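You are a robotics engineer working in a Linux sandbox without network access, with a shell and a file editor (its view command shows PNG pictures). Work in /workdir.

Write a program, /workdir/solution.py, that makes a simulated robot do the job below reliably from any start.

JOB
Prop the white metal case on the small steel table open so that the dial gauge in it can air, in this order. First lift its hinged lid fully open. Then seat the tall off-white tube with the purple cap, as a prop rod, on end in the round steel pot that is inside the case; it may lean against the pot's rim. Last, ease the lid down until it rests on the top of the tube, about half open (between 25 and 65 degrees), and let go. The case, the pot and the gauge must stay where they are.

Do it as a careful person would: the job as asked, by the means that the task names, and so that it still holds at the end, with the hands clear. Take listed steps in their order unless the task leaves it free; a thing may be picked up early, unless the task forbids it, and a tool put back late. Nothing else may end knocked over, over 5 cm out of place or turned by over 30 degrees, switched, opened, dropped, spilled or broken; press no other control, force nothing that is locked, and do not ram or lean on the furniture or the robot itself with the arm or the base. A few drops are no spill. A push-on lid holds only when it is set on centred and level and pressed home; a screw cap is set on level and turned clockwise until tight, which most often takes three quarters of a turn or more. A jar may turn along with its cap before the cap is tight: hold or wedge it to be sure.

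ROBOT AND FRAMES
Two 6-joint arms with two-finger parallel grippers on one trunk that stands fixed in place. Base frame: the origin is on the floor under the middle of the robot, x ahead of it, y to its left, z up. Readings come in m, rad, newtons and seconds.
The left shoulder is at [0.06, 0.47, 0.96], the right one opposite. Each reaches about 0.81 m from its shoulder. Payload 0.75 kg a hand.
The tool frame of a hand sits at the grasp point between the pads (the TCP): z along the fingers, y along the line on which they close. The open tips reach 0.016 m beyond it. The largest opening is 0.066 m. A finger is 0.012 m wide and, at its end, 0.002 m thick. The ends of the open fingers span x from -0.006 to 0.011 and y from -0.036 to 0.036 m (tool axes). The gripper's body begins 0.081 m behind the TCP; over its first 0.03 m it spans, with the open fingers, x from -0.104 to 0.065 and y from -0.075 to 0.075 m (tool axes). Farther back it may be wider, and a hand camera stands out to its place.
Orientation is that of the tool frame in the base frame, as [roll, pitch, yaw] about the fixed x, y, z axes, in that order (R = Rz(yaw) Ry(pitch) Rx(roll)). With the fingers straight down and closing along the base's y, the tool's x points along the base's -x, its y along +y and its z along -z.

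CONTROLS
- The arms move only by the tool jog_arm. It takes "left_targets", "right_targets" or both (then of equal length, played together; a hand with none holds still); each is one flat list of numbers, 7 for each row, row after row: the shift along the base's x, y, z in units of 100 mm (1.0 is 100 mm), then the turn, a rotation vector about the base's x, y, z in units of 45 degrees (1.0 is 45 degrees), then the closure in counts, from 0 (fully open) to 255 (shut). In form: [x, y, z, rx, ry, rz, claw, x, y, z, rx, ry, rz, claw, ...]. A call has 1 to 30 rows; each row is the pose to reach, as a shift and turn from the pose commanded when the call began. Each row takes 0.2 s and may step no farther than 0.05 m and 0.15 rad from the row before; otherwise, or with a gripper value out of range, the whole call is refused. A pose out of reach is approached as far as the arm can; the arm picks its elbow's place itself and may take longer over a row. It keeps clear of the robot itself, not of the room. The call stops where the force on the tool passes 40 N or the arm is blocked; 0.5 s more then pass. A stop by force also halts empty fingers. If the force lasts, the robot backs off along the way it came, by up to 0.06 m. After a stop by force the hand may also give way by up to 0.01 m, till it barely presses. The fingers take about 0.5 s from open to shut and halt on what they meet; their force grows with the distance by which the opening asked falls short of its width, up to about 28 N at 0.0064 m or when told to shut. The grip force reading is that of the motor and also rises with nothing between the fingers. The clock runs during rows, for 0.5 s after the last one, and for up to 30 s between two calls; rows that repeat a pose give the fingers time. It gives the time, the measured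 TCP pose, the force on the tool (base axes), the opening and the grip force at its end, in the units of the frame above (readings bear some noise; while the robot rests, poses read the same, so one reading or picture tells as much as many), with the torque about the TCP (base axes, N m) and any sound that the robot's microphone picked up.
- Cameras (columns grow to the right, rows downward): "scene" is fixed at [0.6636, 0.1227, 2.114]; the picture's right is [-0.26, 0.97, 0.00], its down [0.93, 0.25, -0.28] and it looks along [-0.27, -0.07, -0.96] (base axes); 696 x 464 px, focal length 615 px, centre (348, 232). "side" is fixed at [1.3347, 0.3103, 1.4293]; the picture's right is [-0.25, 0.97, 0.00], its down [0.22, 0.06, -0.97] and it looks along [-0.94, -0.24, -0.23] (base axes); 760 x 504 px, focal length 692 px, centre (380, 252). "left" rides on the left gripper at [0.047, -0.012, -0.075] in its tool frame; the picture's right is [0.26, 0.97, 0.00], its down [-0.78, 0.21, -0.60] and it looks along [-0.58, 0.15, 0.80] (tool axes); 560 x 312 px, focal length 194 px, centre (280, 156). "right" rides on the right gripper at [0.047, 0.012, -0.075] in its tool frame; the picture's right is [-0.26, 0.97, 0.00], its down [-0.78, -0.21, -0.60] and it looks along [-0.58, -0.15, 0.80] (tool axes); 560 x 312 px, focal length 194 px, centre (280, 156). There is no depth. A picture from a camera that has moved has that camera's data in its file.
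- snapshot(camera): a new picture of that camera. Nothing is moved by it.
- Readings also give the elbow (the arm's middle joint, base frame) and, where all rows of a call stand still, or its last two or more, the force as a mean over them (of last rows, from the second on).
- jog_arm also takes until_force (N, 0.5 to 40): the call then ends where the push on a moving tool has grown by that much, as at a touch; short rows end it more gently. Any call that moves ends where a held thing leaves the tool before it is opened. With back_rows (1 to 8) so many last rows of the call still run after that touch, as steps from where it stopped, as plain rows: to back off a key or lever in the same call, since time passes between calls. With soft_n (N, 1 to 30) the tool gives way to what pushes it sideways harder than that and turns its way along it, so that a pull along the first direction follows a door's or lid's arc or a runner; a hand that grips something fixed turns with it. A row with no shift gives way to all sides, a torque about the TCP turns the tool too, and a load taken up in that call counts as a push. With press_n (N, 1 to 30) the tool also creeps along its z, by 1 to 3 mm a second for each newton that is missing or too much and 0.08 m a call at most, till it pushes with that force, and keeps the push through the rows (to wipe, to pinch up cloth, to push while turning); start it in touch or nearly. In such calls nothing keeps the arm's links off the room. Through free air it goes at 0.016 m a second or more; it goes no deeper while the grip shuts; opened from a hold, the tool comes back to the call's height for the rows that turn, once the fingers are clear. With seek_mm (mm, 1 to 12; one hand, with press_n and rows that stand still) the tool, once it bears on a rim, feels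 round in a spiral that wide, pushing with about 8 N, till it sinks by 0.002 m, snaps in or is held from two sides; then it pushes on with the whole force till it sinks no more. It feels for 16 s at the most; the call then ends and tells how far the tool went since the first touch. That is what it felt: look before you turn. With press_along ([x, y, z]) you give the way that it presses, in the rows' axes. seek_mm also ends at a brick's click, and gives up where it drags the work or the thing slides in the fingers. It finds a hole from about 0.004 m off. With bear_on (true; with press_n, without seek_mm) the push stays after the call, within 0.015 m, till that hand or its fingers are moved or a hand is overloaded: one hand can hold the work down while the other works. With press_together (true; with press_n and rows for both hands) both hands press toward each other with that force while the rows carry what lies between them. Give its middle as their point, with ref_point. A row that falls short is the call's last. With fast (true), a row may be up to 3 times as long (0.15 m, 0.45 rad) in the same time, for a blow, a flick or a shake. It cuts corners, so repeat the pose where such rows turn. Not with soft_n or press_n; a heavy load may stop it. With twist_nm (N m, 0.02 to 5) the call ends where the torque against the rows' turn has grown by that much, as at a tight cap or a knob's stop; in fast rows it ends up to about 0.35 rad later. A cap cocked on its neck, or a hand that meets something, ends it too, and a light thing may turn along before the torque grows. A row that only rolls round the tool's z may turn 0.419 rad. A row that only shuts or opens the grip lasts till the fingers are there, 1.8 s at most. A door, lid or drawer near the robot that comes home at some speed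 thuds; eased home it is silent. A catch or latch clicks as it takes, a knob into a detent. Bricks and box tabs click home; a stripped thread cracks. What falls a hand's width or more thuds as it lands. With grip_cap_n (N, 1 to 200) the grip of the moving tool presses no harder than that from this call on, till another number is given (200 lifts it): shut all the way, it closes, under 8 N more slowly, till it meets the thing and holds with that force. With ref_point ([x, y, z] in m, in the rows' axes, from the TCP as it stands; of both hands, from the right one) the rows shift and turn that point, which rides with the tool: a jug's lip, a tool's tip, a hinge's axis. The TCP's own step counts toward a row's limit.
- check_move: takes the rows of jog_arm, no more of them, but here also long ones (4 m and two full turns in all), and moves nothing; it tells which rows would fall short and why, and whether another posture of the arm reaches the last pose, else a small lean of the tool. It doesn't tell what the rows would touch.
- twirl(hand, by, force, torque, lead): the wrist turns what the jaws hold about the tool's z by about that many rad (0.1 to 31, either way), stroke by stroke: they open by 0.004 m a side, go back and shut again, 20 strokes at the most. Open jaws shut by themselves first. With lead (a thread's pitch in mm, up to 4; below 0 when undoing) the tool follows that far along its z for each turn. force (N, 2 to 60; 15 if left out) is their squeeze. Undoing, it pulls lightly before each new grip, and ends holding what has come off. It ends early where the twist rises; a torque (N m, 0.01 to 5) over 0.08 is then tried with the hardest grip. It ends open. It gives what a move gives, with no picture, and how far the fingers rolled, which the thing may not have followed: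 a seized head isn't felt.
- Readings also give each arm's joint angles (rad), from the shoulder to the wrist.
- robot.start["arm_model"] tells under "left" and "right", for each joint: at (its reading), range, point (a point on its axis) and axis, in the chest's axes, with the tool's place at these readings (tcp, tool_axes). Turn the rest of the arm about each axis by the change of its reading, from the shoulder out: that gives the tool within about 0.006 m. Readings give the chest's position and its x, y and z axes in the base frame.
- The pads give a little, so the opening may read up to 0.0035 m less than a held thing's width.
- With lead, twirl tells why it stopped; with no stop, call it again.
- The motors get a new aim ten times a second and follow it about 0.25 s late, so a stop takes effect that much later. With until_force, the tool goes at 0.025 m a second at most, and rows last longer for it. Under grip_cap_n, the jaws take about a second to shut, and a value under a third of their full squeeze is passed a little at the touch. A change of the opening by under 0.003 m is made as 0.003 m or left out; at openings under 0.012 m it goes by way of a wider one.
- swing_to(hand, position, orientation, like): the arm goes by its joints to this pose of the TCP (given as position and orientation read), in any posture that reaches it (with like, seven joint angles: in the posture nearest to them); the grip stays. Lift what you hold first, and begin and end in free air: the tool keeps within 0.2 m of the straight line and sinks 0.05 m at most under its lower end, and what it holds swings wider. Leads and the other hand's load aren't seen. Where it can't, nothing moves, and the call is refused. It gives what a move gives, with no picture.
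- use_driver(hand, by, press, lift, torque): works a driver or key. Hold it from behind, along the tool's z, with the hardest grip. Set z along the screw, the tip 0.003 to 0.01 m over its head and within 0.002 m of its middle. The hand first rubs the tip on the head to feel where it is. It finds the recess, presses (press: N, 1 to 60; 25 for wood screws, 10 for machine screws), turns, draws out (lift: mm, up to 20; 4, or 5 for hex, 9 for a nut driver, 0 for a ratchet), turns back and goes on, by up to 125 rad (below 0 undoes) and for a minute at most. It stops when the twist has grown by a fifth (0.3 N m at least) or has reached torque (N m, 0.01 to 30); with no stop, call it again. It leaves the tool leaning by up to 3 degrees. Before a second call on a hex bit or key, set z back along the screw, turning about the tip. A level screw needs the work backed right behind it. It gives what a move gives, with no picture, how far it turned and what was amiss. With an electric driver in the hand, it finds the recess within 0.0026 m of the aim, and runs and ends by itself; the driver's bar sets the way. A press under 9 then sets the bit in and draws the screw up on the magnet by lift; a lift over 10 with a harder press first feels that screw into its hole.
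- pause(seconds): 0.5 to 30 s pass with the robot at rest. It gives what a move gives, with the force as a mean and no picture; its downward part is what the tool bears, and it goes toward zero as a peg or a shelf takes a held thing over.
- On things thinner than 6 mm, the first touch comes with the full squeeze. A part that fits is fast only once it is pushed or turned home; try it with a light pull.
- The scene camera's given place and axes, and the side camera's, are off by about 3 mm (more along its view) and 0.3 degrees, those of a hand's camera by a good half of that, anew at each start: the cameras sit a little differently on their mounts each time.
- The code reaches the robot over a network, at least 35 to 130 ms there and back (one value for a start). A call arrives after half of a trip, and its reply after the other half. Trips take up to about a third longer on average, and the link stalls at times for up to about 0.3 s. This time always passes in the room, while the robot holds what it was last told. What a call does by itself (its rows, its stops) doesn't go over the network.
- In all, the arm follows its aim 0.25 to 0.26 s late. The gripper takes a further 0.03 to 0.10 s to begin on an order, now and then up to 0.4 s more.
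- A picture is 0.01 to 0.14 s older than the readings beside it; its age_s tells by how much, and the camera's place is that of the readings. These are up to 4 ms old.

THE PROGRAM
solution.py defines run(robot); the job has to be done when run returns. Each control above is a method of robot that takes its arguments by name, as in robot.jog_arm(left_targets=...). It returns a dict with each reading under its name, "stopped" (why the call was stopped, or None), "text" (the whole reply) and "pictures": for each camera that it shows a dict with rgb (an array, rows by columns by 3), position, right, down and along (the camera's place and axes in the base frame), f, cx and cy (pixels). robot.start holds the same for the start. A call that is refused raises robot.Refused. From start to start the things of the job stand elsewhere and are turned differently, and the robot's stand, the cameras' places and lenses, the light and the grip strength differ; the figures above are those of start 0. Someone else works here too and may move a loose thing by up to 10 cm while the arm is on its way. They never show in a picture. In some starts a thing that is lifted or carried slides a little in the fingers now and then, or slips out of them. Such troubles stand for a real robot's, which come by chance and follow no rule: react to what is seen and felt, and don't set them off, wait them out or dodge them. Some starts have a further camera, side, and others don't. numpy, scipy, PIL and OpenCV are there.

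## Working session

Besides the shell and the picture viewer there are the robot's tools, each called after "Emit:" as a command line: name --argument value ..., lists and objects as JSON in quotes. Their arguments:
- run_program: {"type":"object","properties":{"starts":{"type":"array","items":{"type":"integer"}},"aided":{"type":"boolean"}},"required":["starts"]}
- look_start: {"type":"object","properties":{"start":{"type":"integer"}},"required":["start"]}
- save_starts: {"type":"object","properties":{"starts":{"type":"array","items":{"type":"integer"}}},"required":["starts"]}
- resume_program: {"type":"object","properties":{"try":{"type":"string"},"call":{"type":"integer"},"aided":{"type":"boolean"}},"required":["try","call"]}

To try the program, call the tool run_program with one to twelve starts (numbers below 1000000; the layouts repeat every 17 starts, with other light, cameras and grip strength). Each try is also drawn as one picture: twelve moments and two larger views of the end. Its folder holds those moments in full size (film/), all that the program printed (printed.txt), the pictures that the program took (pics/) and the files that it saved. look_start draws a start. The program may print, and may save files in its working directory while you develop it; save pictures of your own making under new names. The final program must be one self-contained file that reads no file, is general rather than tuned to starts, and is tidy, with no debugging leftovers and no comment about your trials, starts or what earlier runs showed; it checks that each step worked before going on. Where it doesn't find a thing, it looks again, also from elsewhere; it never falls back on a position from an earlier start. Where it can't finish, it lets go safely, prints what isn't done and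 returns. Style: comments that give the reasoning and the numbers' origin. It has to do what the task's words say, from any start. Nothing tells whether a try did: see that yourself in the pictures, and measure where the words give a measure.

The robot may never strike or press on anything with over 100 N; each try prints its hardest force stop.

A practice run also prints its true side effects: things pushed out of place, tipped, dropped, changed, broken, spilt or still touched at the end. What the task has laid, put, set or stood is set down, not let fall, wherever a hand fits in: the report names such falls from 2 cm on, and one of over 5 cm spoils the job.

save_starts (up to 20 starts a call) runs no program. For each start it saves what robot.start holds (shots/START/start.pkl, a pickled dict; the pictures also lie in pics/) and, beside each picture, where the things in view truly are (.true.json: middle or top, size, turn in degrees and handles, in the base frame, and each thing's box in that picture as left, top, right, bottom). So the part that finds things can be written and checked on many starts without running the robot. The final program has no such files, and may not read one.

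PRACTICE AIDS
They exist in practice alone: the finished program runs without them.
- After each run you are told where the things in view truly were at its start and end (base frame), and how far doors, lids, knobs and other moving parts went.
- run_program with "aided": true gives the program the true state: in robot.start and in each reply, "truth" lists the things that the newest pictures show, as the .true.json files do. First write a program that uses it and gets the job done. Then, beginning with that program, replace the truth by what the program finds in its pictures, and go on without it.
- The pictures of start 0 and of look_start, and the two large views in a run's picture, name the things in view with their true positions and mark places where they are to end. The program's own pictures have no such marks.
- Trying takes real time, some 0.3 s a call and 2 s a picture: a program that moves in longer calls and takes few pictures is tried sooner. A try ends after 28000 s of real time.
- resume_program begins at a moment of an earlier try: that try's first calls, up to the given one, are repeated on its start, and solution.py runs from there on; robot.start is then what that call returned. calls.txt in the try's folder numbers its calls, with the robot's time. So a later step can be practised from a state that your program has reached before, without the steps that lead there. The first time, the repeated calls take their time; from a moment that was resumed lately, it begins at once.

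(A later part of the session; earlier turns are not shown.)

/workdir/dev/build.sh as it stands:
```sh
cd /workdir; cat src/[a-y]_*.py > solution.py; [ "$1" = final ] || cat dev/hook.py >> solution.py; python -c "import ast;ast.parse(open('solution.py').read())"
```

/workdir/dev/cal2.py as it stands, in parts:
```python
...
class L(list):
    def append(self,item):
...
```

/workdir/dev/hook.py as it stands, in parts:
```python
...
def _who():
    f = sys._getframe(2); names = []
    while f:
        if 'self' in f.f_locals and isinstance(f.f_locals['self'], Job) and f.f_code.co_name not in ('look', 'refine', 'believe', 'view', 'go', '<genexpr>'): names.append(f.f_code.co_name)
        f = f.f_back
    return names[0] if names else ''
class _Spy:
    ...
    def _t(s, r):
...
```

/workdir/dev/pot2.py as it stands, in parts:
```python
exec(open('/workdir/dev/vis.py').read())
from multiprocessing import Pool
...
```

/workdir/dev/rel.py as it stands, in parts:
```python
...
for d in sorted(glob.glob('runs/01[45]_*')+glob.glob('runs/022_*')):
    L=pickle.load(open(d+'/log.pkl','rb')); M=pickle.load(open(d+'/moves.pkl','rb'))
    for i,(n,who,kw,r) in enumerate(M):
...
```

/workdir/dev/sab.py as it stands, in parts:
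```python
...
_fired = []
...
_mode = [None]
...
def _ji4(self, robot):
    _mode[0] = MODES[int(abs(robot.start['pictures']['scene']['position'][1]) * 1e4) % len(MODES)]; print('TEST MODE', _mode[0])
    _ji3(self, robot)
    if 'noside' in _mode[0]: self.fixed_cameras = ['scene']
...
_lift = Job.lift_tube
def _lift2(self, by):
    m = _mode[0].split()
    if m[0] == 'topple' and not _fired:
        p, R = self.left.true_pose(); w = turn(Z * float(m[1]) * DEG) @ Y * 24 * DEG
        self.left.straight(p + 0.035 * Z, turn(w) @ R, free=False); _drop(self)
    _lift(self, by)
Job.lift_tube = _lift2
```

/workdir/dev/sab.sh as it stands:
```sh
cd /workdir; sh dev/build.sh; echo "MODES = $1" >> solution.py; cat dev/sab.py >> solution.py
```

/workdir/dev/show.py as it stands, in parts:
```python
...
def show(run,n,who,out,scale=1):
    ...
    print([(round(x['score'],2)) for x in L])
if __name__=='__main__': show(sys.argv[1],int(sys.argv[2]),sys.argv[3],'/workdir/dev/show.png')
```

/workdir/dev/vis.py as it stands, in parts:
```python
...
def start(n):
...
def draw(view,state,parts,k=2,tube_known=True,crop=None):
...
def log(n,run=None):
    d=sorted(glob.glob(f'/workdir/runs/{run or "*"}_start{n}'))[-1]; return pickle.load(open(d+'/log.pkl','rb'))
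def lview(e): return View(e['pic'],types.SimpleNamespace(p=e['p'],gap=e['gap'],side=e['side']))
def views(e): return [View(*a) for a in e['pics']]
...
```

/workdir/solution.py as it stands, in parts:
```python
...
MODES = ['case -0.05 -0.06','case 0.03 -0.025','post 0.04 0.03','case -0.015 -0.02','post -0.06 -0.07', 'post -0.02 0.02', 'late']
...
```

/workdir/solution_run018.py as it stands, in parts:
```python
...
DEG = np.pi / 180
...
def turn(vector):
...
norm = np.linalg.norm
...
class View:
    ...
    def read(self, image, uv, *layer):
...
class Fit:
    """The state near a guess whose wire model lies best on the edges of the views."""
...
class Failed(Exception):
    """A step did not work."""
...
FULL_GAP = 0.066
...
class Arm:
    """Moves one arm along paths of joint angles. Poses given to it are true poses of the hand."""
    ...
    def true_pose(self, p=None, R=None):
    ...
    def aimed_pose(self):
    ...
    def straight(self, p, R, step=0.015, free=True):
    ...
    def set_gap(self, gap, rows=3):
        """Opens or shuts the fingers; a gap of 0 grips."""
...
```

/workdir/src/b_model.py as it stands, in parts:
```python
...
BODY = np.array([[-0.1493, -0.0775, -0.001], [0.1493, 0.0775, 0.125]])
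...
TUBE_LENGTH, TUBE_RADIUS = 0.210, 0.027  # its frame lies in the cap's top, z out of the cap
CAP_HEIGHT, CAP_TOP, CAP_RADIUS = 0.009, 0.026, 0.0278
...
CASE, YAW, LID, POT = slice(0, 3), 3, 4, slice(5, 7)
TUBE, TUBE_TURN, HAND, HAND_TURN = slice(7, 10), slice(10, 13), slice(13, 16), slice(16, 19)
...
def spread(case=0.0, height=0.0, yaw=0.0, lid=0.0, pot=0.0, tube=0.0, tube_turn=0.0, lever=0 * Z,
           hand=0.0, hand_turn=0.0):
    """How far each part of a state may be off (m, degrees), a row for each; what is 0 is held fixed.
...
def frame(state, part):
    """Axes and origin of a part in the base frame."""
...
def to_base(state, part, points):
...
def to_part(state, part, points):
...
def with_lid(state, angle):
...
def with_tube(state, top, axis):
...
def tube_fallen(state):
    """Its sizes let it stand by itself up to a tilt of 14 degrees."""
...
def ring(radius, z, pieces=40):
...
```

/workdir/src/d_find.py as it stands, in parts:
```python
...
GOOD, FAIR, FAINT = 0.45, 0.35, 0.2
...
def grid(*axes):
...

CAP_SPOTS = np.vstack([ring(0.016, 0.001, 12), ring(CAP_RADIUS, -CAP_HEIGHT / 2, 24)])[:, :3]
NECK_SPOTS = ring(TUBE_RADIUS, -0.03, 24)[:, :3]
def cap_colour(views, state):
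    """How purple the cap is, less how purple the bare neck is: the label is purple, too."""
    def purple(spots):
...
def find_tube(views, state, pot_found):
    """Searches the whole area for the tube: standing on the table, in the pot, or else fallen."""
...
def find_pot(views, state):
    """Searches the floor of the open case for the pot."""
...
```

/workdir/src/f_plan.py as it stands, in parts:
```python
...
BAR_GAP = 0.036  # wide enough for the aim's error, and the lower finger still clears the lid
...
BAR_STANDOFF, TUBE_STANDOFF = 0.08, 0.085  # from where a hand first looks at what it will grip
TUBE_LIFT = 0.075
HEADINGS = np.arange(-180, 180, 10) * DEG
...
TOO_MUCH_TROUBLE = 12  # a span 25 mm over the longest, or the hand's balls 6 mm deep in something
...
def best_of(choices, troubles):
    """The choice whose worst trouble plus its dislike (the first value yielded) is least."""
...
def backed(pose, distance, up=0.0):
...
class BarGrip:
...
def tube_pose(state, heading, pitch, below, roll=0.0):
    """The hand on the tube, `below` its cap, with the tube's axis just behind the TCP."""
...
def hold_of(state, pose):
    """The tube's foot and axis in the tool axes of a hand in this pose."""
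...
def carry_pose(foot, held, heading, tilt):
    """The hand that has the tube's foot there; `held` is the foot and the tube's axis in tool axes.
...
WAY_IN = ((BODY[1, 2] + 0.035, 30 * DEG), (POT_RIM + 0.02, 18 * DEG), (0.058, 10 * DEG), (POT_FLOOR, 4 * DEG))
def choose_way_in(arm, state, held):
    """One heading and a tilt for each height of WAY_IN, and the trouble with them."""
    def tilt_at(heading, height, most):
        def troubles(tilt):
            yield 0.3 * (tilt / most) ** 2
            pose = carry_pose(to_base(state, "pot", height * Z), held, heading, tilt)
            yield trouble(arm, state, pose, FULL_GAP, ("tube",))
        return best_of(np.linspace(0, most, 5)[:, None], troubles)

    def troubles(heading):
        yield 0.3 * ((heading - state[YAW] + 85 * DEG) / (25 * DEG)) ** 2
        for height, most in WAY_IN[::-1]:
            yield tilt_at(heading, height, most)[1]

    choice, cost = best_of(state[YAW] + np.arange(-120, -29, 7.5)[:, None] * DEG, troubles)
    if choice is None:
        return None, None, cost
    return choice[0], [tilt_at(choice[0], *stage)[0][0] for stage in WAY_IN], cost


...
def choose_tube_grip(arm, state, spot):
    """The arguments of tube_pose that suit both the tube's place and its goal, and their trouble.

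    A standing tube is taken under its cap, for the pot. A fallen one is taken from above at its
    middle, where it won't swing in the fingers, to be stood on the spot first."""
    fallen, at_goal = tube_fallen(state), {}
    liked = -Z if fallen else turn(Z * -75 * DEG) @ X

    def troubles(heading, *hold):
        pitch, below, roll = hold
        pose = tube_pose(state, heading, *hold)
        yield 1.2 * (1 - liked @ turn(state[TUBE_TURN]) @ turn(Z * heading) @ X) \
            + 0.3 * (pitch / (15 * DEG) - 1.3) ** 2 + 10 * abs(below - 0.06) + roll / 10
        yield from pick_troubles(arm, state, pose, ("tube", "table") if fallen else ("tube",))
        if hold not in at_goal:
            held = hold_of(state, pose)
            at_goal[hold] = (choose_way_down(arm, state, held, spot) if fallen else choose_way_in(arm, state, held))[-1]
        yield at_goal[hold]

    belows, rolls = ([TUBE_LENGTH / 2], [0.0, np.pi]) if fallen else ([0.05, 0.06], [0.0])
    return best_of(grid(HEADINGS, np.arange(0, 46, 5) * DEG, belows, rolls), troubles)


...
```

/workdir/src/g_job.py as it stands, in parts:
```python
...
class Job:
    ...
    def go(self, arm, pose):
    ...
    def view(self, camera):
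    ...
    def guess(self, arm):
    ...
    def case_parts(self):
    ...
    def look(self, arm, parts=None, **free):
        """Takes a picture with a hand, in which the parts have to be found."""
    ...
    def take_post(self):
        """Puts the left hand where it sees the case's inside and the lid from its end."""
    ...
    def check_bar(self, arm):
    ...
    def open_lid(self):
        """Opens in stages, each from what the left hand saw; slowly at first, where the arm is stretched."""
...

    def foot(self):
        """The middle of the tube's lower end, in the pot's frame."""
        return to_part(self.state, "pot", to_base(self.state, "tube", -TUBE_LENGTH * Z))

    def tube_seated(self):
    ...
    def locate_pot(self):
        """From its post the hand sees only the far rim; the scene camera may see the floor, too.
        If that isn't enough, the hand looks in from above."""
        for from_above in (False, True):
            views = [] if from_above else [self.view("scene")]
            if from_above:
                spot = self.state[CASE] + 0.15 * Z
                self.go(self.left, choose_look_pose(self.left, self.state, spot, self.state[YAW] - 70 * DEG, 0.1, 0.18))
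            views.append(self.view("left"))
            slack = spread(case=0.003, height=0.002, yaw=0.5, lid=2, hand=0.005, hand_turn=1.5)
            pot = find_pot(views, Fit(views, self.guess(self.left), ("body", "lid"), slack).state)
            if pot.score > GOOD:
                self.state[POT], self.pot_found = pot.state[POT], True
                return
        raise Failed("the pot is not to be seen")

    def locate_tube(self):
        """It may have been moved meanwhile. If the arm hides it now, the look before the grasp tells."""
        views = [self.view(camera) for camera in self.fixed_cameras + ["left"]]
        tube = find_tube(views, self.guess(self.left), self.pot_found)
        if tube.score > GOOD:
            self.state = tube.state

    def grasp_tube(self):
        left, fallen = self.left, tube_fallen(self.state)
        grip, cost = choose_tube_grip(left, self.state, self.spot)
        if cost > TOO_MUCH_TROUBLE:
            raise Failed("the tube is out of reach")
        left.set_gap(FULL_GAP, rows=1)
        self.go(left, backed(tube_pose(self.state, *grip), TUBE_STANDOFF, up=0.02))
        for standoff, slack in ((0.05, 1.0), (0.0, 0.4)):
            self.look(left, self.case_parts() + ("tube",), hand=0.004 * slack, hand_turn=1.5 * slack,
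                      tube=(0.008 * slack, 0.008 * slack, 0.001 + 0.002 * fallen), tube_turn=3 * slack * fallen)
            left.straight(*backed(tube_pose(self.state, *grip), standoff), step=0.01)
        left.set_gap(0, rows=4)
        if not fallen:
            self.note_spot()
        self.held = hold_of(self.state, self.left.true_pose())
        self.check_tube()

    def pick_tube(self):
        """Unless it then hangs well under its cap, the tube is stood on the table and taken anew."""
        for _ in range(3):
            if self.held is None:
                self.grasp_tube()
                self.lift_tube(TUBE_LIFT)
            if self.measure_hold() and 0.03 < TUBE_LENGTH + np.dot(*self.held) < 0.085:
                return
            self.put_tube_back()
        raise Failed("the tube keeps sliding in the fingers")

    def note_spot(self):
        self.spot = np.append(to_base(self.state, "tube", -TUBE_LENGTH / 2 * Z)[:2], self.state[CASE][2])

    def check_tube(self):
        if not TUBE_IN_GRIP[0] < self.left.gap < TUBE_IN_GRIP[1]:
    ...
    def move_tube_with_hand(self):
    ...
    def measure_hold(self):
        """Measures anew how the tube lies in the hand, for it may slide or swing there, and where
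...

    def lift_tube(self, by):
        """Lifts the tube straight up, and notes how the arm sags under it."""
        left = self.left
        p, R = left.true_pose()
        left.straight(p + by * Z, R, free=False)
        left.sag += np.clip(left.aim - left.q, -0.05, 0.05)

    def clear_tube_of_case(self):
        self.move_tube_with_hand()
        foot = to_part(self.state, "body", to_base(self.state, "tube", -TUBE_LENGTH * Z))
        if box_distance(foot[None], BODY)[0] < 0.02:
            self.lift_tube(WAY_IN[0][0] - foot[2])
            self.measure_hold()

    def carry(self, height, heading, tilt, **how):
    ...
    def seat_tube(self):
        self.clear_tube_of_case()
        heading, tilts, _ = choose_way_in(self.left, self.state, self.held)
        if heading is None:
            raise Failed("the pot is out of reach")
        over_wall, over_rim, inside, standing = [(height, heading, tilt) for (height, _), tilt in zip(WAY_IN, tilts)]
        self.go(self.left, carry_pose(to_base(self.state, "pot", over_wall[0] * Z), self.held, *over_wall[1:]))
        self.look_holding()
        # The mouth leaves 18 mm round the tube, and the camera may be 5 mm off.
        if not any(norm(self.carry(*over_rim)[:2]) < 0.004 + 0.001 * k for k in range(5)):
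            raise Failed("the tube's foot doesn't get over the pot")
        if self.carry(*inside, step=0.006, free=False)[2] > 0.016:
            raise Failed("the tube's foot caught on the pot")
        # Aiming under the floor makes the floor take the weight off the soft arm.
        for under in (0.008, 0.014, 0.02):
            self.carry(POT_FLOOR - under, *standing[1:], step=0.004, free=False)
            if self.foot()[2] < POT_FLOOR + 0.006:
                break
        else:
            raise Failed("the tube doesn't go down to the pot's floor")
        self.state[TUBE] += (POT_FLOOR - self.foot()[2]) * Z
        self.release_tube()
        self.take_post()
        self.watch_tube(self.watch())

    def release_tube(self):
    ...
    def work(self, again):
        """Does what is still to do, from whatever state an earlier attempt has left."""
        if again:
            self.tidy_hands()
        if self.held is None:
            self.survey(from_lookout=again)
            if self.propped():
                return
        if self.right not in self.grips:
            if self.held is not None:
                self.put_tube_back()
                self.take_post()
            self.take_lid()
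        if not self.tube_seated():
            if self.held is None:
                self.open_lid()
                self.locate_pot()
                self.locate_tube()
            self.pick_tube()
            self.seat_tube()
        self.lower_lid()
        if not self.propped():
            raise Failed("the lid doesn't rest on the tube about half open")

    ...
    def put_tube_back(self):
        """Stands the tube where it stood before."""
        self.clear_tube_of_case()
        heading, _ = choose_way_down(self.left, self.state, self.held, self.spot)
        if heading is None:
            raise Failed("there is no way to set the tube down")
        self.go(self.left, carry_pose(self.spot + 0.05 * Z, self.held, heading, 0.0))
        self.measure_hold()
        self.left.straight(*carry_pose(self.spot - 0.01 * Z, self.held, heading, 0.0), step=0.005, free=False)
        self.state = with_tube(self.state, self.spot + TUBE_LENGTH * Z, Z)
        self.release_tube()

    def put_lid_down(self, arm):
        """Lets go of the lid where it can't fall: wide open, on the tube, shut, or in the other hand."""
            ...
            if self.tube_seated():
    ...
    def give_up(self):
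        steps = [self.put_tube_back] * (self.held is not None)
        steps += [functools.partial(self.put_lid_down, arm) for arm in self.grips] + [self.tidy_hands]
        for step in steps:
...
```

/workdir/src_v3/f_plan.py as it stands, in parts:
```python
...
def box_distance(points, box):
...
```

```bash
cd /workdir && cat > dev/h4.py <<'E'
exec(open('/workdir/dev/vis.py').read())
ims=[]
for run,n in (('023_start4',47),('023_start4',62),('022_start8',50)):
    L=pickle.load(open('/workdir/runs/'+run+'/log.pkl','rb'))
    e=[x for x in L if x['n']==n and x['parts']==('tube',)][0]; v=views(e)[0]
    g=[x for x in L if x['n']<n and x['who']=='grasp_tube'][-1]
    M=[m for m in pickle.load(open('/workdir/runs/'+run+'/moves.pkl','rb')) if m[0]<n][-2][3]
    s=g['state']; p0=np.array(M['left_position'])+s[HAND]; R0=turn(s[HAND_TURN])@Rotation.from_euler('xyz',M['left_orientation']).as_matrix()
    held=hold_of(s,(p0,R0)); a=e['pics'][0][1]; p,R=a.p+s[HAND],turn(s[HAND_TURN])@a.R
    ax=R@held[1]; top=p+R@held[0]+TUBE_LENGTH*ax
    print(run,n,'hold',(TUBE_LENGTH+held[0]@held[1])*1000)
    for slide in (0,0.015,0.03):
        f=Fit([v],with_tube(s,top-slide*ax,ax),('tube',),spread(tube=0.005,tube_turn=3)); h=hold_of(f.state,(p,R))
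        print('  ',slide,'%.2f colour %.2f hold %.0f'%(f.score,cap_colour([v],f.state),(TUBE_LENGTH+h[0]@h[1])*1000))
        if slide==0: ims.append(np.vstack([draw(v,f.state,('tube',),k=1),np.repeat(v.purple[...,None]*255,3,2).astype(np.uint8)]))
cv2.imwrite('/workdir/dev/show.png',np.hstack(ims))
E
python dev/h4.py
```

```text
023_start4 47 hold 70.14222445390055
   0 0.58 colour 0.00 hold 72
   0.015 0.44 colour 0.20 hold 61
   0.03 0.32 colour 0.00 hold 38
023_start4 62 hold 65.18187687858013
   0 0.62 colour 0.83 hold 66
   0.015 0.39 colour 0.00 hold 41
   0.03 0.39 colour 0.00 hold 39
022_start8 50 hold 107.55395173880652
   0 0.71 colour 0.00 hold 109
   0.015 0.68 colour 0.00 hold 95
   0.03 0.64 colour 0.00 hold 80
```

View /workdir/dev/show.png

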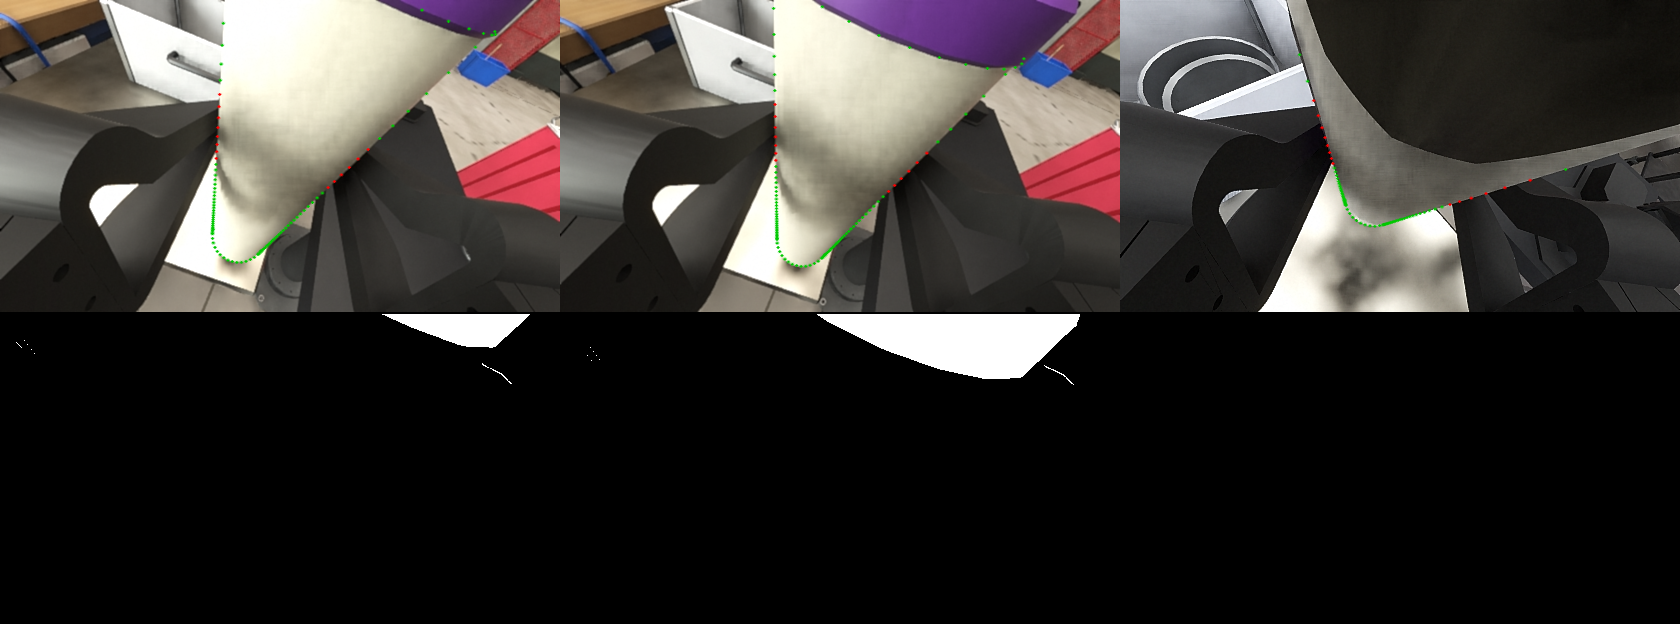

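```bash
cd /workdir && python - <<'E'
def sub(p, old, new):
    s=open(p).read(); assert s.count(old)==1,(p,old,s.count(old)); open(p,'w').write(s.replace(old,new))
f='src/f_plan.py'; g='src/g_job.py'
sub(f,'''    """One heading and a tilt for each height of WAY_IN, and the trouble with them."""''','''    """The stages of WAY_IN as (height, heading, tilt), or None, and the trouble with them."""''')
sub(f,'''        return None, None, cost
    return choice[0], [tilt_at(choice[0], *stage)[0][0] for stage in WAY_IN], cost
''','''        return None, cost
    return [(height, choice[0], tilt_at(choice[0], height, most)[0][0]) for height, most in WAY_IN], cost
''')
sub(f,'''    A standing tube is taken under its cap, for the pot. A fallen one is taken from above at its
    middle, where it won't swing in the fingers, to be stood on the spot first."""''','''    A standing tube is taken for the pot, just so far under its cap that the hand's camera still
    sees that. A fallen one is taken from above at its middle, where it won't swing in the fingers,
    to be stood on the spot first; there a steep pitch would bring the camera against it."""''')
sub(f,'10 * abs(below - 0.06)','20 * abs(below - 0.055)')
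sub(f,'''    belows, rolls = ([TUBE_LENGTH / 2], [0.0, np.pi]) if fallen else ([0.05, 0.06], [0.0])
    return best_of(grid(HEADINGS, np.arange(0, 46, 5) * DEG, belows, rolls), troubles)
''','''    steepest, belows, rolls = (25, [TUBE_LENGTH / 2], [0.0, np.pi]) if fallen else (45, [0.05, 0.055], [0.0])
    return best_of(grid(HEADINGS, np.arange(0, steepest + 1, 5) * DEG, belows, rolls), troubles)
''')
sub('src/d_find.py','ring(CAP_RADIUS, -CAP_HEIGHT / 2, 24)','ring(CAP_RADIUS, -0.6 * CAP_HEIGHT, 24)') if False else None

sub(g,'''            slack = spread(case=0.003, height=0.002, yaw=0.5, lid=2, hand=0.005, hand_turn=1.5)
            pot = find_pot(views, Fit(views, self.guess(self.left), ("body", "lid"), slack).state)
            if pot.score > GOOD:
''','''            slack = spread(case=0.01, height=0.002, yaw=1, lid=2, hand=0.01, hand_turn=1.5)
            pot = find_pot(views, Fit(views, self.guess(self.left), ("body", "lid"), slack).state)
            if from_above:
                self.take_post()
            if pot.score > GOOD:
''')
sub(g,'''        views = [self.view(camera) for camera in self.fixed_cameras + ["left"]]
        tube = find_tube(views, self.guess(self.left), self.pot_found)
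        if tube.score > GOOD:
            self.state = tube.state

    def grasp_tube(self):
        left, fallen = self.left, tube_fallen(self.state)
        grip, cost = choose_tube_grip(left, self.state, self.spot)
        if cost > TOO_MUCH_TROUBLE:
            raise Failed("the tube is out of reach")
        left.set_gap(FULL_GAP, rows=1)
        self.go(left, backed(tube_pose(self.state, *grip), TUBE_STANDOFF, up=0.02))
        for standoff, slack in ((0.05, 1.0), (0.0, 0.4)):
            self.look(left, self.case_parts() + ("tube",), hand=0.004 * slack, hand_turn=1.5 * slack,
                      tube=(0.008 * slack, 0.008 * slack, 0.001 + 0.002 * fallen), tube_turn=3 * slack * fallen)
            left.straight(*backed(tube_pose(self.state, *grip), standoff), step=0.01)
        left.set_gap(0, rows=4)
        if not fallen:
            self.note_spot()
        self.held = hold_of(self.state, self.left.true_pose())
        self.check_tube()
''','''        views = [self.view(camera) for camera in self.fixed_cameras + ["left"]]
        tube = find_tube(views, self.guess(self.left), self.pot_found)
        # White on white, a standing tube may show only its cap, which then fits a leaning one as well.
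        same_cap = norm(tube.state[TUBE] - self.state[TUBE]) < 0.02
        if tube.score > GOOD and not (same_cap and tube_fallen(tube.state)):
            self.state = tube.state

    def look_at_tube(self, slack):
        fallen = tube_fallen(self.state)
        self.look(self.left, self.case_parts() + ("tube",), hand=0.004 * slack, hand_turn=1.5 * slack,
                  tube=(0.008 * slack, 0.008 * slack, 0.001 + 0.002 * fallen), tube_turn=3 * slack * fallen)

    def reach_for_tube(self):
        """Gives the grip for which the hand then stands ready."""
        fallen = tube_fallen(self.state)
        grip, cost = choose_tube_grip(self.left, self.state, self.spot)
        if cost > TOO_MUCH_TROUBLE:
            raise Failed("the tube is out of reach")
        self.left.set_gap(FULL_GAP, rows=1)
        self.go(self.left, backed(tube_pose(self.state, *grip), TUBE_STANDOFF, up=0.02))
        self.look_at_tube(1.0)
        if fallen and not tube_fallen(self.state):  # from close by it turns out to stand
            self.state = with_tube(self.state, self.state[TUBE], Z)
            return self.reach_for_tube()
        return grip

    def grasp_tube(self):
        left, grip = self.left, self.reach_for_tube()
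        left.straight(*backed(tube_pose(self.state, *grip), 0.05), step=0.01)
        self.look_at_tube(0.4)
        left.straight(*tube_pose(self.state, *grip), step=0.01)
        left.set_gap(0, rows=4)
        if not tube_fallen(self.state):
            self.note_spot()
        self.held = hold_of(self.state, left.true_pose())
        self.check_tube()
''')
sub(g,'''                self.lift_tube(TUBE_LIFT)
''','''                self.lift_tube()
''')
sub(g,'''    def lift_tube(self, by):
        """Lifts the tube straight up, and notes how the arm sags under it."""
        left = self.left
        p, R = left.true_pose()
        left.straight(p + by * Z, R, free=False)
        left.sag += np.clip(left.aim - left.q, -0.05, 0.05)

    def clear_tube_of_case(self):
        self.move_tube_with_hand()
        foot = to_part(self.state, "body", to_base(self.state, "tube", -TUBE_LENGTH * Z))
        if box_distance(foot[None], BODY)[0] < 0.02:
            self.lift_tube(WAY_IN[0][0] - foot[2])
            self.measure_hold()
''','''    def lift_tube(self):
        """Lifts the tube straight up, and notes how the arm sags under it."""
        left = self.left
        p, R = left.true_pose()
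        left.straight(p + TUBE_LIFT * Z, R, free=False)
        left.sag += np.clip(left.aim - left.q, -0.05, 0.05)

    def way_in(self):
        stages, _ = choose_way_in(self.left, self.state, self.held)
        if stages is None:
            raise Failed("the pot is out of reach")
        return stages

    def clear_tube_of_case(self):
        """If the tube's foot is in the case, it comes straight up, tilted as on its way in."""
        self.move_tube_with_hand()
        foot = self.foot("body")
        if box_distance(foot[None], BODY)[0] < 0.02:
            for height, heading, tilt in self.way_in()[::-1]:
                if height > foot[2]:
                    aim = to_base(self.state, "body", (*foot[:2], height))
                    self.left.straight(*carry_pose(aim, self.held, heading, tilt), free=False)
            self.measure_hold()
''')
sub(g,'''    def foot(self):
        """The middle of the tube's lower end, in the pot's frame."""
        return to_part(self.state, "pot", to_base(self.state, "tube", -TUBE_LENGTH * Z))
''','''    def foot(self, part="pot"):
        """The middle of the tube's lower end, in a part's frame."""
        return to_part(self.state, part, to_base(self.state, "tube", -TUBE_LENGTH * Z))
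''')
sub(g,'''        heading, tilts, _ = choose_way_in(self.left, self.state, self.held)
        if heading is None:
            raise Failed("the pot is out of reach")
        over_wall, over_rim, inside, standing = [(height, heading, tilt) for (height, _), tilt in zip(WAY_IN, tilts)]
''','''        over_wall, over_rim, inside, standing = self.way_in()
''')
sub(g,'''        if not self.tube_seated():
            if self.held is None:
                self.open_lid()
                self.locate_pot()
                self.locate_tube()
            self.pick_tube()
''','''        if self.held is None and not self.tube_seated():
            self.open_lid()
            self.locate_pot()
            self.locate_tube()
        if not self.tube_seated():
            self.pick_tube()
''')
sub(g,'''        self.go(self.left, carry_pose(self.spot + 0.05 * Z, self.held, heading, 0.0))
        self.measure_hold()
''','''        # A tube that has slid on the way up is still over its spot, and may slip if it is moved about.
        if tube_fallen(self.state) or norm((self.state[TUBE] - self.spot)[:2]) > 0.03:
            self.go(self.left, carry_pose(self.spot + 0.05 * Z, self.held, heading, 0.0))
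            self.measure_hold()
''')
sub(g,'''    def put_lid_down(self, arm):''','''    def let_tube_down(self):
        """The last resort for a tube that can't be put back: straight down onto what is under it."""
        if self.held is not None:
            self.move_tube_with_hand()
            p, R = self.left.true_pose()
            with contextlib.suppress(Failed):
                self.left.straight(p - self.foot("body")[2] * Z, R, step=0.005, free=False)
            self.move_tube_with_hand()
            self.release_tube()

    def put_lid_down(self, arm):''')
sub(g,'''        steps = [self.put_tube_back] * (self.held is not None)
''','''        steps = [self.put_tube_back, self.let_tube_down] * (self.held is not None)
''')
s='dev/sab.py'
sub(s,'''def _lift2(self, by):''','''def _lift2(self):''')
sub(s,'''    _lift(self, by)''','''    _lift(self)''')
open(s,'a').write('''
_ml = Job.move_lid
def _ml2(self, arm, poses):
    m = _mode[0].split()
    if m[0] == 'lid' and not _fired and arm is self.right and (m[1] == 'down') == self.lid_opened and (self.state[LID] / DEG - float(m[2])) * (1 if m[1] == 'up' else -1) > 0:
        _fired.append(1); print('TEST LID SLIP at %.0f' % (self.state[LID] / DEG)); arm.set_gap(BAR_GAP); p, R = arm.aimed_pose(); arm.straight(*backed((p, R), 0.03), free=False); arm.set_gap(0); self.check_bar(arm)
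    _ml(self, arm, poses)
Job.move_lid = _ml2
_carry = Job.carry
def _carry2(self, height, *a, **k):
    r = _carry(self, height, *a, **k)
    if _mode[0].startswith('catch') and height < 0.06 and len(_fired) < int(_mode[0].split()[1]): _fired.append(1); raise Failed('TEST caught')
    return r
Job.carry = _carry2
''')
sub(s,"""_mode[0] = MODES[int(abs(robot.start['pictures']['scene']['position'][1]) * 1e4) % len(MODES)]""","""_t = robot.start['truth']; _t = _t['things'] if isinstance(_t, dict) else _t; _c = [x['centre'] for x in _t if x['name'] == 'grease cartridge'][0]; _mode[0] = MODES.get('%.3f' % _c[0], 'none')""")
sub('dev/hook.py',"('look', 'refine',","('look_at_tube', 'look', 'refine',")
E
python - <<'E'
exec(open('/workdir/dev/vis.py').read())
for n in range(17):
    st,s=start(n); rb=types.SimpleNamespace(start=st); L=Arm(rb,'left'); s=with_lid(s,100*DEG); s[POT]=(-0.07,0.02) if abs(s[YAW])<1 else s[POT]
    g,c=choose_tube_grip(L,s,s[TUBE]-0.21*Z); print(n,s[TUBE],np.round(g[:2]/DEG),g[2],round(c,2))
E
```

```text
0 [0.61  0.185 1.13 ] [-70.  15.] 0.055 0.08
1 [0.511 0.197 1.13 ] [-80.  20.] 0.055 0.03
2 [0.356 0.18  1.13 ] [-80.  20.] 0.055 0.01
3 [0.436 0.303 1.13 ] [-80.  20.] 0.055 0.01
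4 [0.322 0.174 1.13 ] [-80.  15.] 0.055 0.05
5 [0.551 0.2   1.13 ] [-80.  20.] 0.055 0.13
6 [0.502 0.176 1.13 ] [-80.  20.] 0.055 0.03
7 [0.464 0.177 1.13 ] [-80.  20.] 0.055 0.08
8 [0.347 0.152 1.13 ] [-80.  20.] 0.055 0.01
9 [0.499 0.129 1.13 ] [-80.  15.] 0.055 0.05
10 [0.437 0.287 1.13 ] [-80.  20.] 0.055 0.01
11 [0.526 0.171 1.13 ] [-80.  20.] 0.055 0.01
12 [0.373 0.346 1.13 ] [-80.  20.] 0.055 0.01
13 [0.502 0.12  1.13 ] [-80.  15.] 0.055 0.05
14 [0.505 0.141 1.13 ] [-80.  15.] 0.055 0.11
15 [ 0.535 -0.004  1.13 ] [-70.   5.] 0.05 1.02
16 [0.577 0.273 1.13 ] [-80.  20.] 0.055 0.03
```

```bash
cd /workdir && sh dev/sab.sh "{'0.464':'catch 1','0.535':'catch 2','0.436':'lid up 80','0.511':'lid up 30','0.356':'lid down 110','0.347':'lid down 85','0.526':'late','0.322':'catch 20','0.499':'topple 270','0.502':'topple 0','0.577':'lid up 60','0.610':'lift'}"; python -c "import ast;ast.parse(open('/workdir/solution.py').read())"
```

```text
(no output)
```

Emit:
run_program --starts '[7,15,3,1,2,8,11,4,9,13,16,0]' --aided true

```text
start 7: the program ran to its end; ended at 147 s after 97 calls; force stops 0; side effects: none; picture: runs/024_start7/film.png
truly, at the start (base frame, m): gauge case lid middle [0.46, -0.127, 1.063], turned to -0.0 degrees (shut 0.0, open 100.0); grease cartridge middle [0.464, 0.177, 1.025], turned 101.0 degrees; gauge case middle [0.46, -0.115, 0.982], turned -180.0 degrees
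truly, at the end (base frame, m): gauge case lid middle [0.46, -0.142, 1.121], turned to 42.9 degrees (shut 0.0, open 100.0); grease cartridge middle [0.385, -0.086, 1.04], turned 97.0 degrees; oil pot top [0.39, -0.111, 0.933], turned 90.0 degrees; gauge case middle [0.46, -0.118, 0.982], turned -180.0 degrees; oil pot middle [0.389, -0.11, 0.967], turned 90.0 degrees; dial indicator middle [0.543, -0.13, 0.936], turned 90.0 degrees; bronze bush middle [0.6, 0.172, 0.94], turned 90.0 degrees
truly, parts that move: gauge case lid turns from 0 (shut) to 100 (open) degrees: -0 at the start, -0 to 99 on the way, 42.9 at the end

start 15: the program ran to its end; ended at 142 s after 91 calls; force stops 9, the hardest at 40 N; side effects: none; picture: runs/024_start15/film.png
truly, at the start (base frame, m): gauge case lid middle [0.51, -0.167, 1.063], turned to -0.0 degrees (shut 0.0, open 100.0); grease cartridge middle [0.535, -0.004, 1.025], turned -64.0 degrees; oil pot middle [0.44, -0.148, 0.966], turned 90.0 degrees; gauge case middle [0.51, -0.155, 0.982], turned -180.0 degrees
truly, at the end (base frame, m): gauge case lid middle [0.511, -0.246, 1.159], turned to 100.0 degrees (shut 0.0, open 100.0); grease cartridge middle [0.452, -0.144, 1.037], turned -77.0 degrees; oil pot middle [0.445, -0.141, 0.966], turned 92.0 degrees; bronze bush middle [0.65, 0.132, 0.94], turned 90.0 degrees; gauge case middle [0.512, -0.153, 0.982], turned 180.0 degrees; dial indicator middle [0.594, -0.167, 0.936], turned 89.0 degrees
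truly, parts that move: gauge case lid turns from 0 (shut) to 100 (open) degrees: -0 at the start, -0 to 100 on the way, 100 at the end

start 3: the program ran to its end; ended at 171 s after 96 calls; force stops 0; side effects: none; picture: runs/024_start3/film.png
truly, at the start (base frame, m): gauge case lid middle [0.405, 0.001, 1.063], turned to -0.0 degrees (shut 0.0, open 100.0); grease cartridge middle [0.436, 0.303, 1.025], turned -171.0 degrees; bronze bush middle [0.545, 0.3, 0.94], turned 90.0 degrees
truly, at the end (base frame, m): gauge case lid middle [0.405, -0.012, 1.122], turned to 43.0 degrees (shut 0.0, open 100.0); grease cartridge middle [0.334, 0.045, 1.04], turned -175.0 degrees; gauge case middle [0.405, 0.012, 0.982], turned -180.0 degrees; oil pot middle [0.334, 0.021, 0.967], turned 90.0 degrees; dial indicator middle [0.487, 0.0, 0.936], turned 90.0 degrees; bronze bush middle [0.545, 0.3, 0.94], turned 90.0 degrees
truly, parts that move: gauge case lid turns from 0 (shut) to 100 (open) degrees: -0 at the start, -0 to 98.9 on the way, 43 at the end

start 1: the program ran to its end; ended at 180 s after 101 calls; force stops 0; side effects: none; picture: runs/024_start1/film.png
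truly, at the start (base frame, m): gauge case lid middle [0.507, 0.001, 1.063], turned to -0.0 degrees (shut 0.0, open 100.0); grease cartridge middle [0.511, 0.197, 1.025], turned -75.0 degrees; bronze bush middle [0.647, 0.3, 0.94], turned 90.0 degrees
truly, at the end (base frame, m): gauge case lid middle [0.507, -0.013, 1.122], turned to 43.5 degrees (shut 0.0, open 100.0); grease cartridge middle [0.435, 0.043, 1.04], turned -76.0 degrees; gauge case middle [0.506, 0.011, 0.982], turned -179.0 degrees; oil pot middle [0.436, 0.019, 0.967], turned 91.0 degrees; dial indicator middle [0.589, -0.001, 0.936], turned 91.0 degrees
truly, parts that move: gauge case lid turns from 0 (shut) to 100 (open) degrees: -0 at the start, -0 to 100 on the way, 43.5 at the end

start 2: the program ran to its end; ended at 221 s after 122 calls; force stops 0; side effects: none; picture: runs/024_start2/film.png
truly, at the start (base frame, m): gauge case lid middle [0.46, 0.002, 1.063], turned to -0.0 degrees (shut 0.0, open 100.0); grease cartridge middle [0.356, 0.18, 1.025], turned -7.0 degrees; bronze bush middle [0.6, 0.301, 0.94], turned 90.0 degrees
truly, at the end (base frame, m): gauge case lid middle [0.46, -0.011, 1.122], turned to 43.3 degrees (shut 0.0, open 100.0); grease cartridge middle [0.393, 0.046, 1.04], turned -11.0 degrees; gauge case middle [0.46, 0.013, 0.982], turned -180.0 degrees; oil pot middle [0.391, 0.022, 0.967], turned 91.0 degrees; dial indicator middle [0.543, 0.001, 0.936], turned 90.0 degrees; bronze bush middle [0.6, 0.301, 0.94], turned 90.0 degrees
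truly, parts that move: gauge case lid turns from 0 (shut) to 100 (open) degrees: -0 at the start, -0 to 99.7 on the way, 43.3 at the end

start 8: the program ran to its end; ended at 135 s after 64 calls; force stops 0; side effects: none; picture: runs/024_start8/film.png
truly, at the start (base frame, m): gauge case lid middle [0.46, -0.027, 1.063], turned to -0.0 degrees (shut 0.0, open 100.0); grease cartridge middle [0.347, 0.152, 1.025], turned 1.0 degrees; bronze bush middle [0.6, 0.272, 0.94], turned 90.0 degrees
truly, at the end (base frame, m): gauge case lid middle [0.46, -0.047, 1.132], turned to 52.6 degrees (shut 0.0, open 100.0); grease cartridge middle [0.391, 0.006, 1.037], turned 2.0 degrees; gauge case middle [0.46, -0.014, 0.982], turned 180.0 degrees; oil pot middle [0.391, -0.004, 0.966], turned 91.0 degrees; dial indicator middle [0.543, -0.027, 0.936], turned 90.0 degrees
truly, parts that move: gauge case lid turns from 0 (shut) to 100 (open) degrees: -0 at the start, -0 to 99.1 on the way, 52.6 at the end

start 11: the program ran to its end; ended at 141 s after 84 calls; force stops 0; side effects: grease cartridge was dropped, not set down; picture: runs/024_start11/film.png
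truly, at the start (base frame, m): gauge case lid middle [0.46, -0.014, 1.063], turned to -0.0 degrees (shut 0.0, open 100.0); grease cartridge middle [0.526, 0.171, 1.025], turned 19.0 degrees; bronze bush middle [0.6, 0.285, 0.94], turned 90.0 degrees
truly, at the end (base frame, m): gauge case lid middle [0.46, -0.024, 1.119], turned to 40.5 degrees (shut 0.0, open 100.0); grease cartridge middle [0.378, 0.03, 1.041], turned 29.0 degrees; gauge case middle [0.46, -0.002, 0.982], turned -180.0 degrees; oil pot middle [0.384, 0.003, 0.968], turned 90.0 degrees; dial indicator middle [0.543, -0.015, 0.936], turned 90.0 degrees; bronze bush middle [0.6, 0.285, 0.94], turned 90.0 degrees
truly, parts that move: gauge case lid turns from 0 (shut) to 100 (open) degrees: -0 at the start, -0 to 100 on the way, 40.5 at the end

start 4: the program ran to its end; ended at 198 s after 133 calls; force stops 0; side effects: none; picture: runs/024_start4/film.png
truly, at the start (base frame, m): gauge case lid middle [0.46, -0.098, 1.063], turned to -0.0 degrees (shut 0.0, open 100.0); grease cartridge middle [0.322, 0.174, 1.025], turned 31.0 degrees; gauge case middle [0.46, -0.086, 0.982], turned -180.0 degrees; oil pot middle [0.39, -0.079, 0.966], turned 90.0 degrees
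truly, at the end (base frame, m): gauge case lid middle [0.46, -0.181, 1.159], turned to 100.0 degrees (shut 0.0, open 100.0); grease cartridge middle [0.333, 0.172, 1.025], turned 8.0 degrees; oil pot top [0.39, -0.08, 0.932], turned 90.0 degrees; gauge case middle [0.46, -0.088, 0.982], turned 180.0 degrees; oil pot middle [0.39, -0.081, 0.966], turned 90.0 degrees; bronze bush middle [0.6, 0.201, 0.94], turned 90.0 degrees; dial indicator middle [0.542, -0.101, 0.936], turned 90.0 degrees
truly, parts that move: gauge case lid turns from 0 (shut) to 100 (open) degrees: -0 at the start, -0 to 100 on the way, 100 at the end

start 9: the program ran to its end; ended at 259 s after 135 calls; force stops 0; side effects: none; picture: runs/024_start9/film.png
truly, at the start (base frame, m): gauge case lid middle [0.505, -0.049, 1.063], turned to -0.0 degrees (shut 0.0, open 100.0); grease cartridge middle [0.499, 0.129, 1.025], turned -176.0 degrees
truly, at the end (base frame, m): gauge case lid middle [0.507, -0.059, 1.122], turned to 43.7 degrees (shut 0.0, open 100.0); grease cartridge middle [0.442, -0.001, 1.04], turned 133.0 degrees; gauge case middle [0.508, -0.035, 0.982], turned 180.0 degrees; oil pot middle [0.438, -0.025, 0.967], turned 90.0 degrees; dial indicator middle [0.59, -0.047, 0.936], turned 90.0 degrees
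truly, parts that move: gauge case lid turns from 0 (shut) to 100 (open) degrees: -0 at the start, -0 to 100 on the way, 43.7 at the end

start 13: the program ran to its end; ended at 126 s after 83 calls; force stops 0; side effects: none; picture: runs/024_start13/film.png
truly, at the start (base frame, m): gauge case lid middle [0.46, -0.103, 1.063], turned to -0.0 degrees (shut 0.0, open 100.0); grease cartridge middle [0.502, 0.12, 1.025], turned 30.0 degrees; gauge case middle [0.46, -0.091, 0.982], turned -180.0 degrees; oil pot middle [0.39, -0.084, 0.966], turned 90.0 degrees
truly, at the end (base frame, m): gauge case lid middle [0.461, -0.113, 1.12], turned to 41.9 degrees (shut 0.0, open 100.0); grease cartridge middle [0.387, -0.057, 1.04], turned 29.0 degrees; gauge case middle [0.461, -0.091, 0.982], turned -180.0 degrees; oil pot middle [0.391, -0.082, 0.967], turned 90.0 degrees; dial indicator middle [0.544, -0.103, 0.936], turned 90.0 degrees; bronze bush middle [0.6, 0.196, 0.94], turned 90.0 degrees
truly, parts that move: gauge case lid turns from 0 (shut) to 100 (open) degrees: -0 at the start, -0 to 99.8 on the way, 41.9 at the end

start 16: the program ran to its end; ended at 248 s after 130 calls; force stops 0; side effects: none; picture: runs/024_start16/film.png
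truly, at the start (base frame, m): gauge case lid middle [0.543, 0.051, 1.063], turned to -0.0 degrees (shut 0.0, open 100.0); grease cartridge middle [0.577, 0.273, 1.025], turned 116.0 degrees
truly, at the end (base frame, m): gauge case lid middle [0.55, 0.039, 1.123], turned to 43.8 degrees (shut 0.0, open 100.0); grease cartridge middle [0.483, 0.096, 1.04], turned 106.0 degrees; oil pot top [0.481, 0.071, 0.933], turned 91.0 degrees; gauge case middle [0.55, 0.063, 0.982], turned 180.0 degrees; oil pot middle [0.481, 0.072, 0.967], turned 91.0 degrees; dial indicator middle [0.633, 0.05, 0.936], turned 90.0 degrees
truly, parts that move: gauge case lid turns from 0 (shut) to 100 (open) degrees: -0 at the start, -0 to 100 on the way, 43.8 at the end

start 0: the program ran to its end; ended at 149 s after 94 calls; force stops 0; side effects: none; picture: runs/024_start0/film.png
truly, at the start (base frame, m): gauge case lid middle [0.542, 0.001, 1.063], turned to -0.0 degrees (shut 0.0, open 100.0); grease cartridge middle [0.61, 0.185, 1.025], turned 156.0 degrees
truly, at the end (base frame, m): gauge case lid middle [0.547, -0.012, 1.121], turned to 42.7 degrees (shut 0.0, open 100.0); grease cartridge middle [0.478, 0.043, 1.04], turned 145.0 degrees; gauge case middle [0.546, 0.011, 0.982], turned -179.0 degrees; oil pot middle [0.476, 0.018, 0.967], turned 91.0 degrees; dial indicator middle [0.629, 0.001, 0.936], turned 91.0 degrees
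truly, parts that move: gauge case lid turns from 0 (shut) to 100 (open) degrees: -0 at the start, -0 to 100 on the way, 42.7 at the end
```

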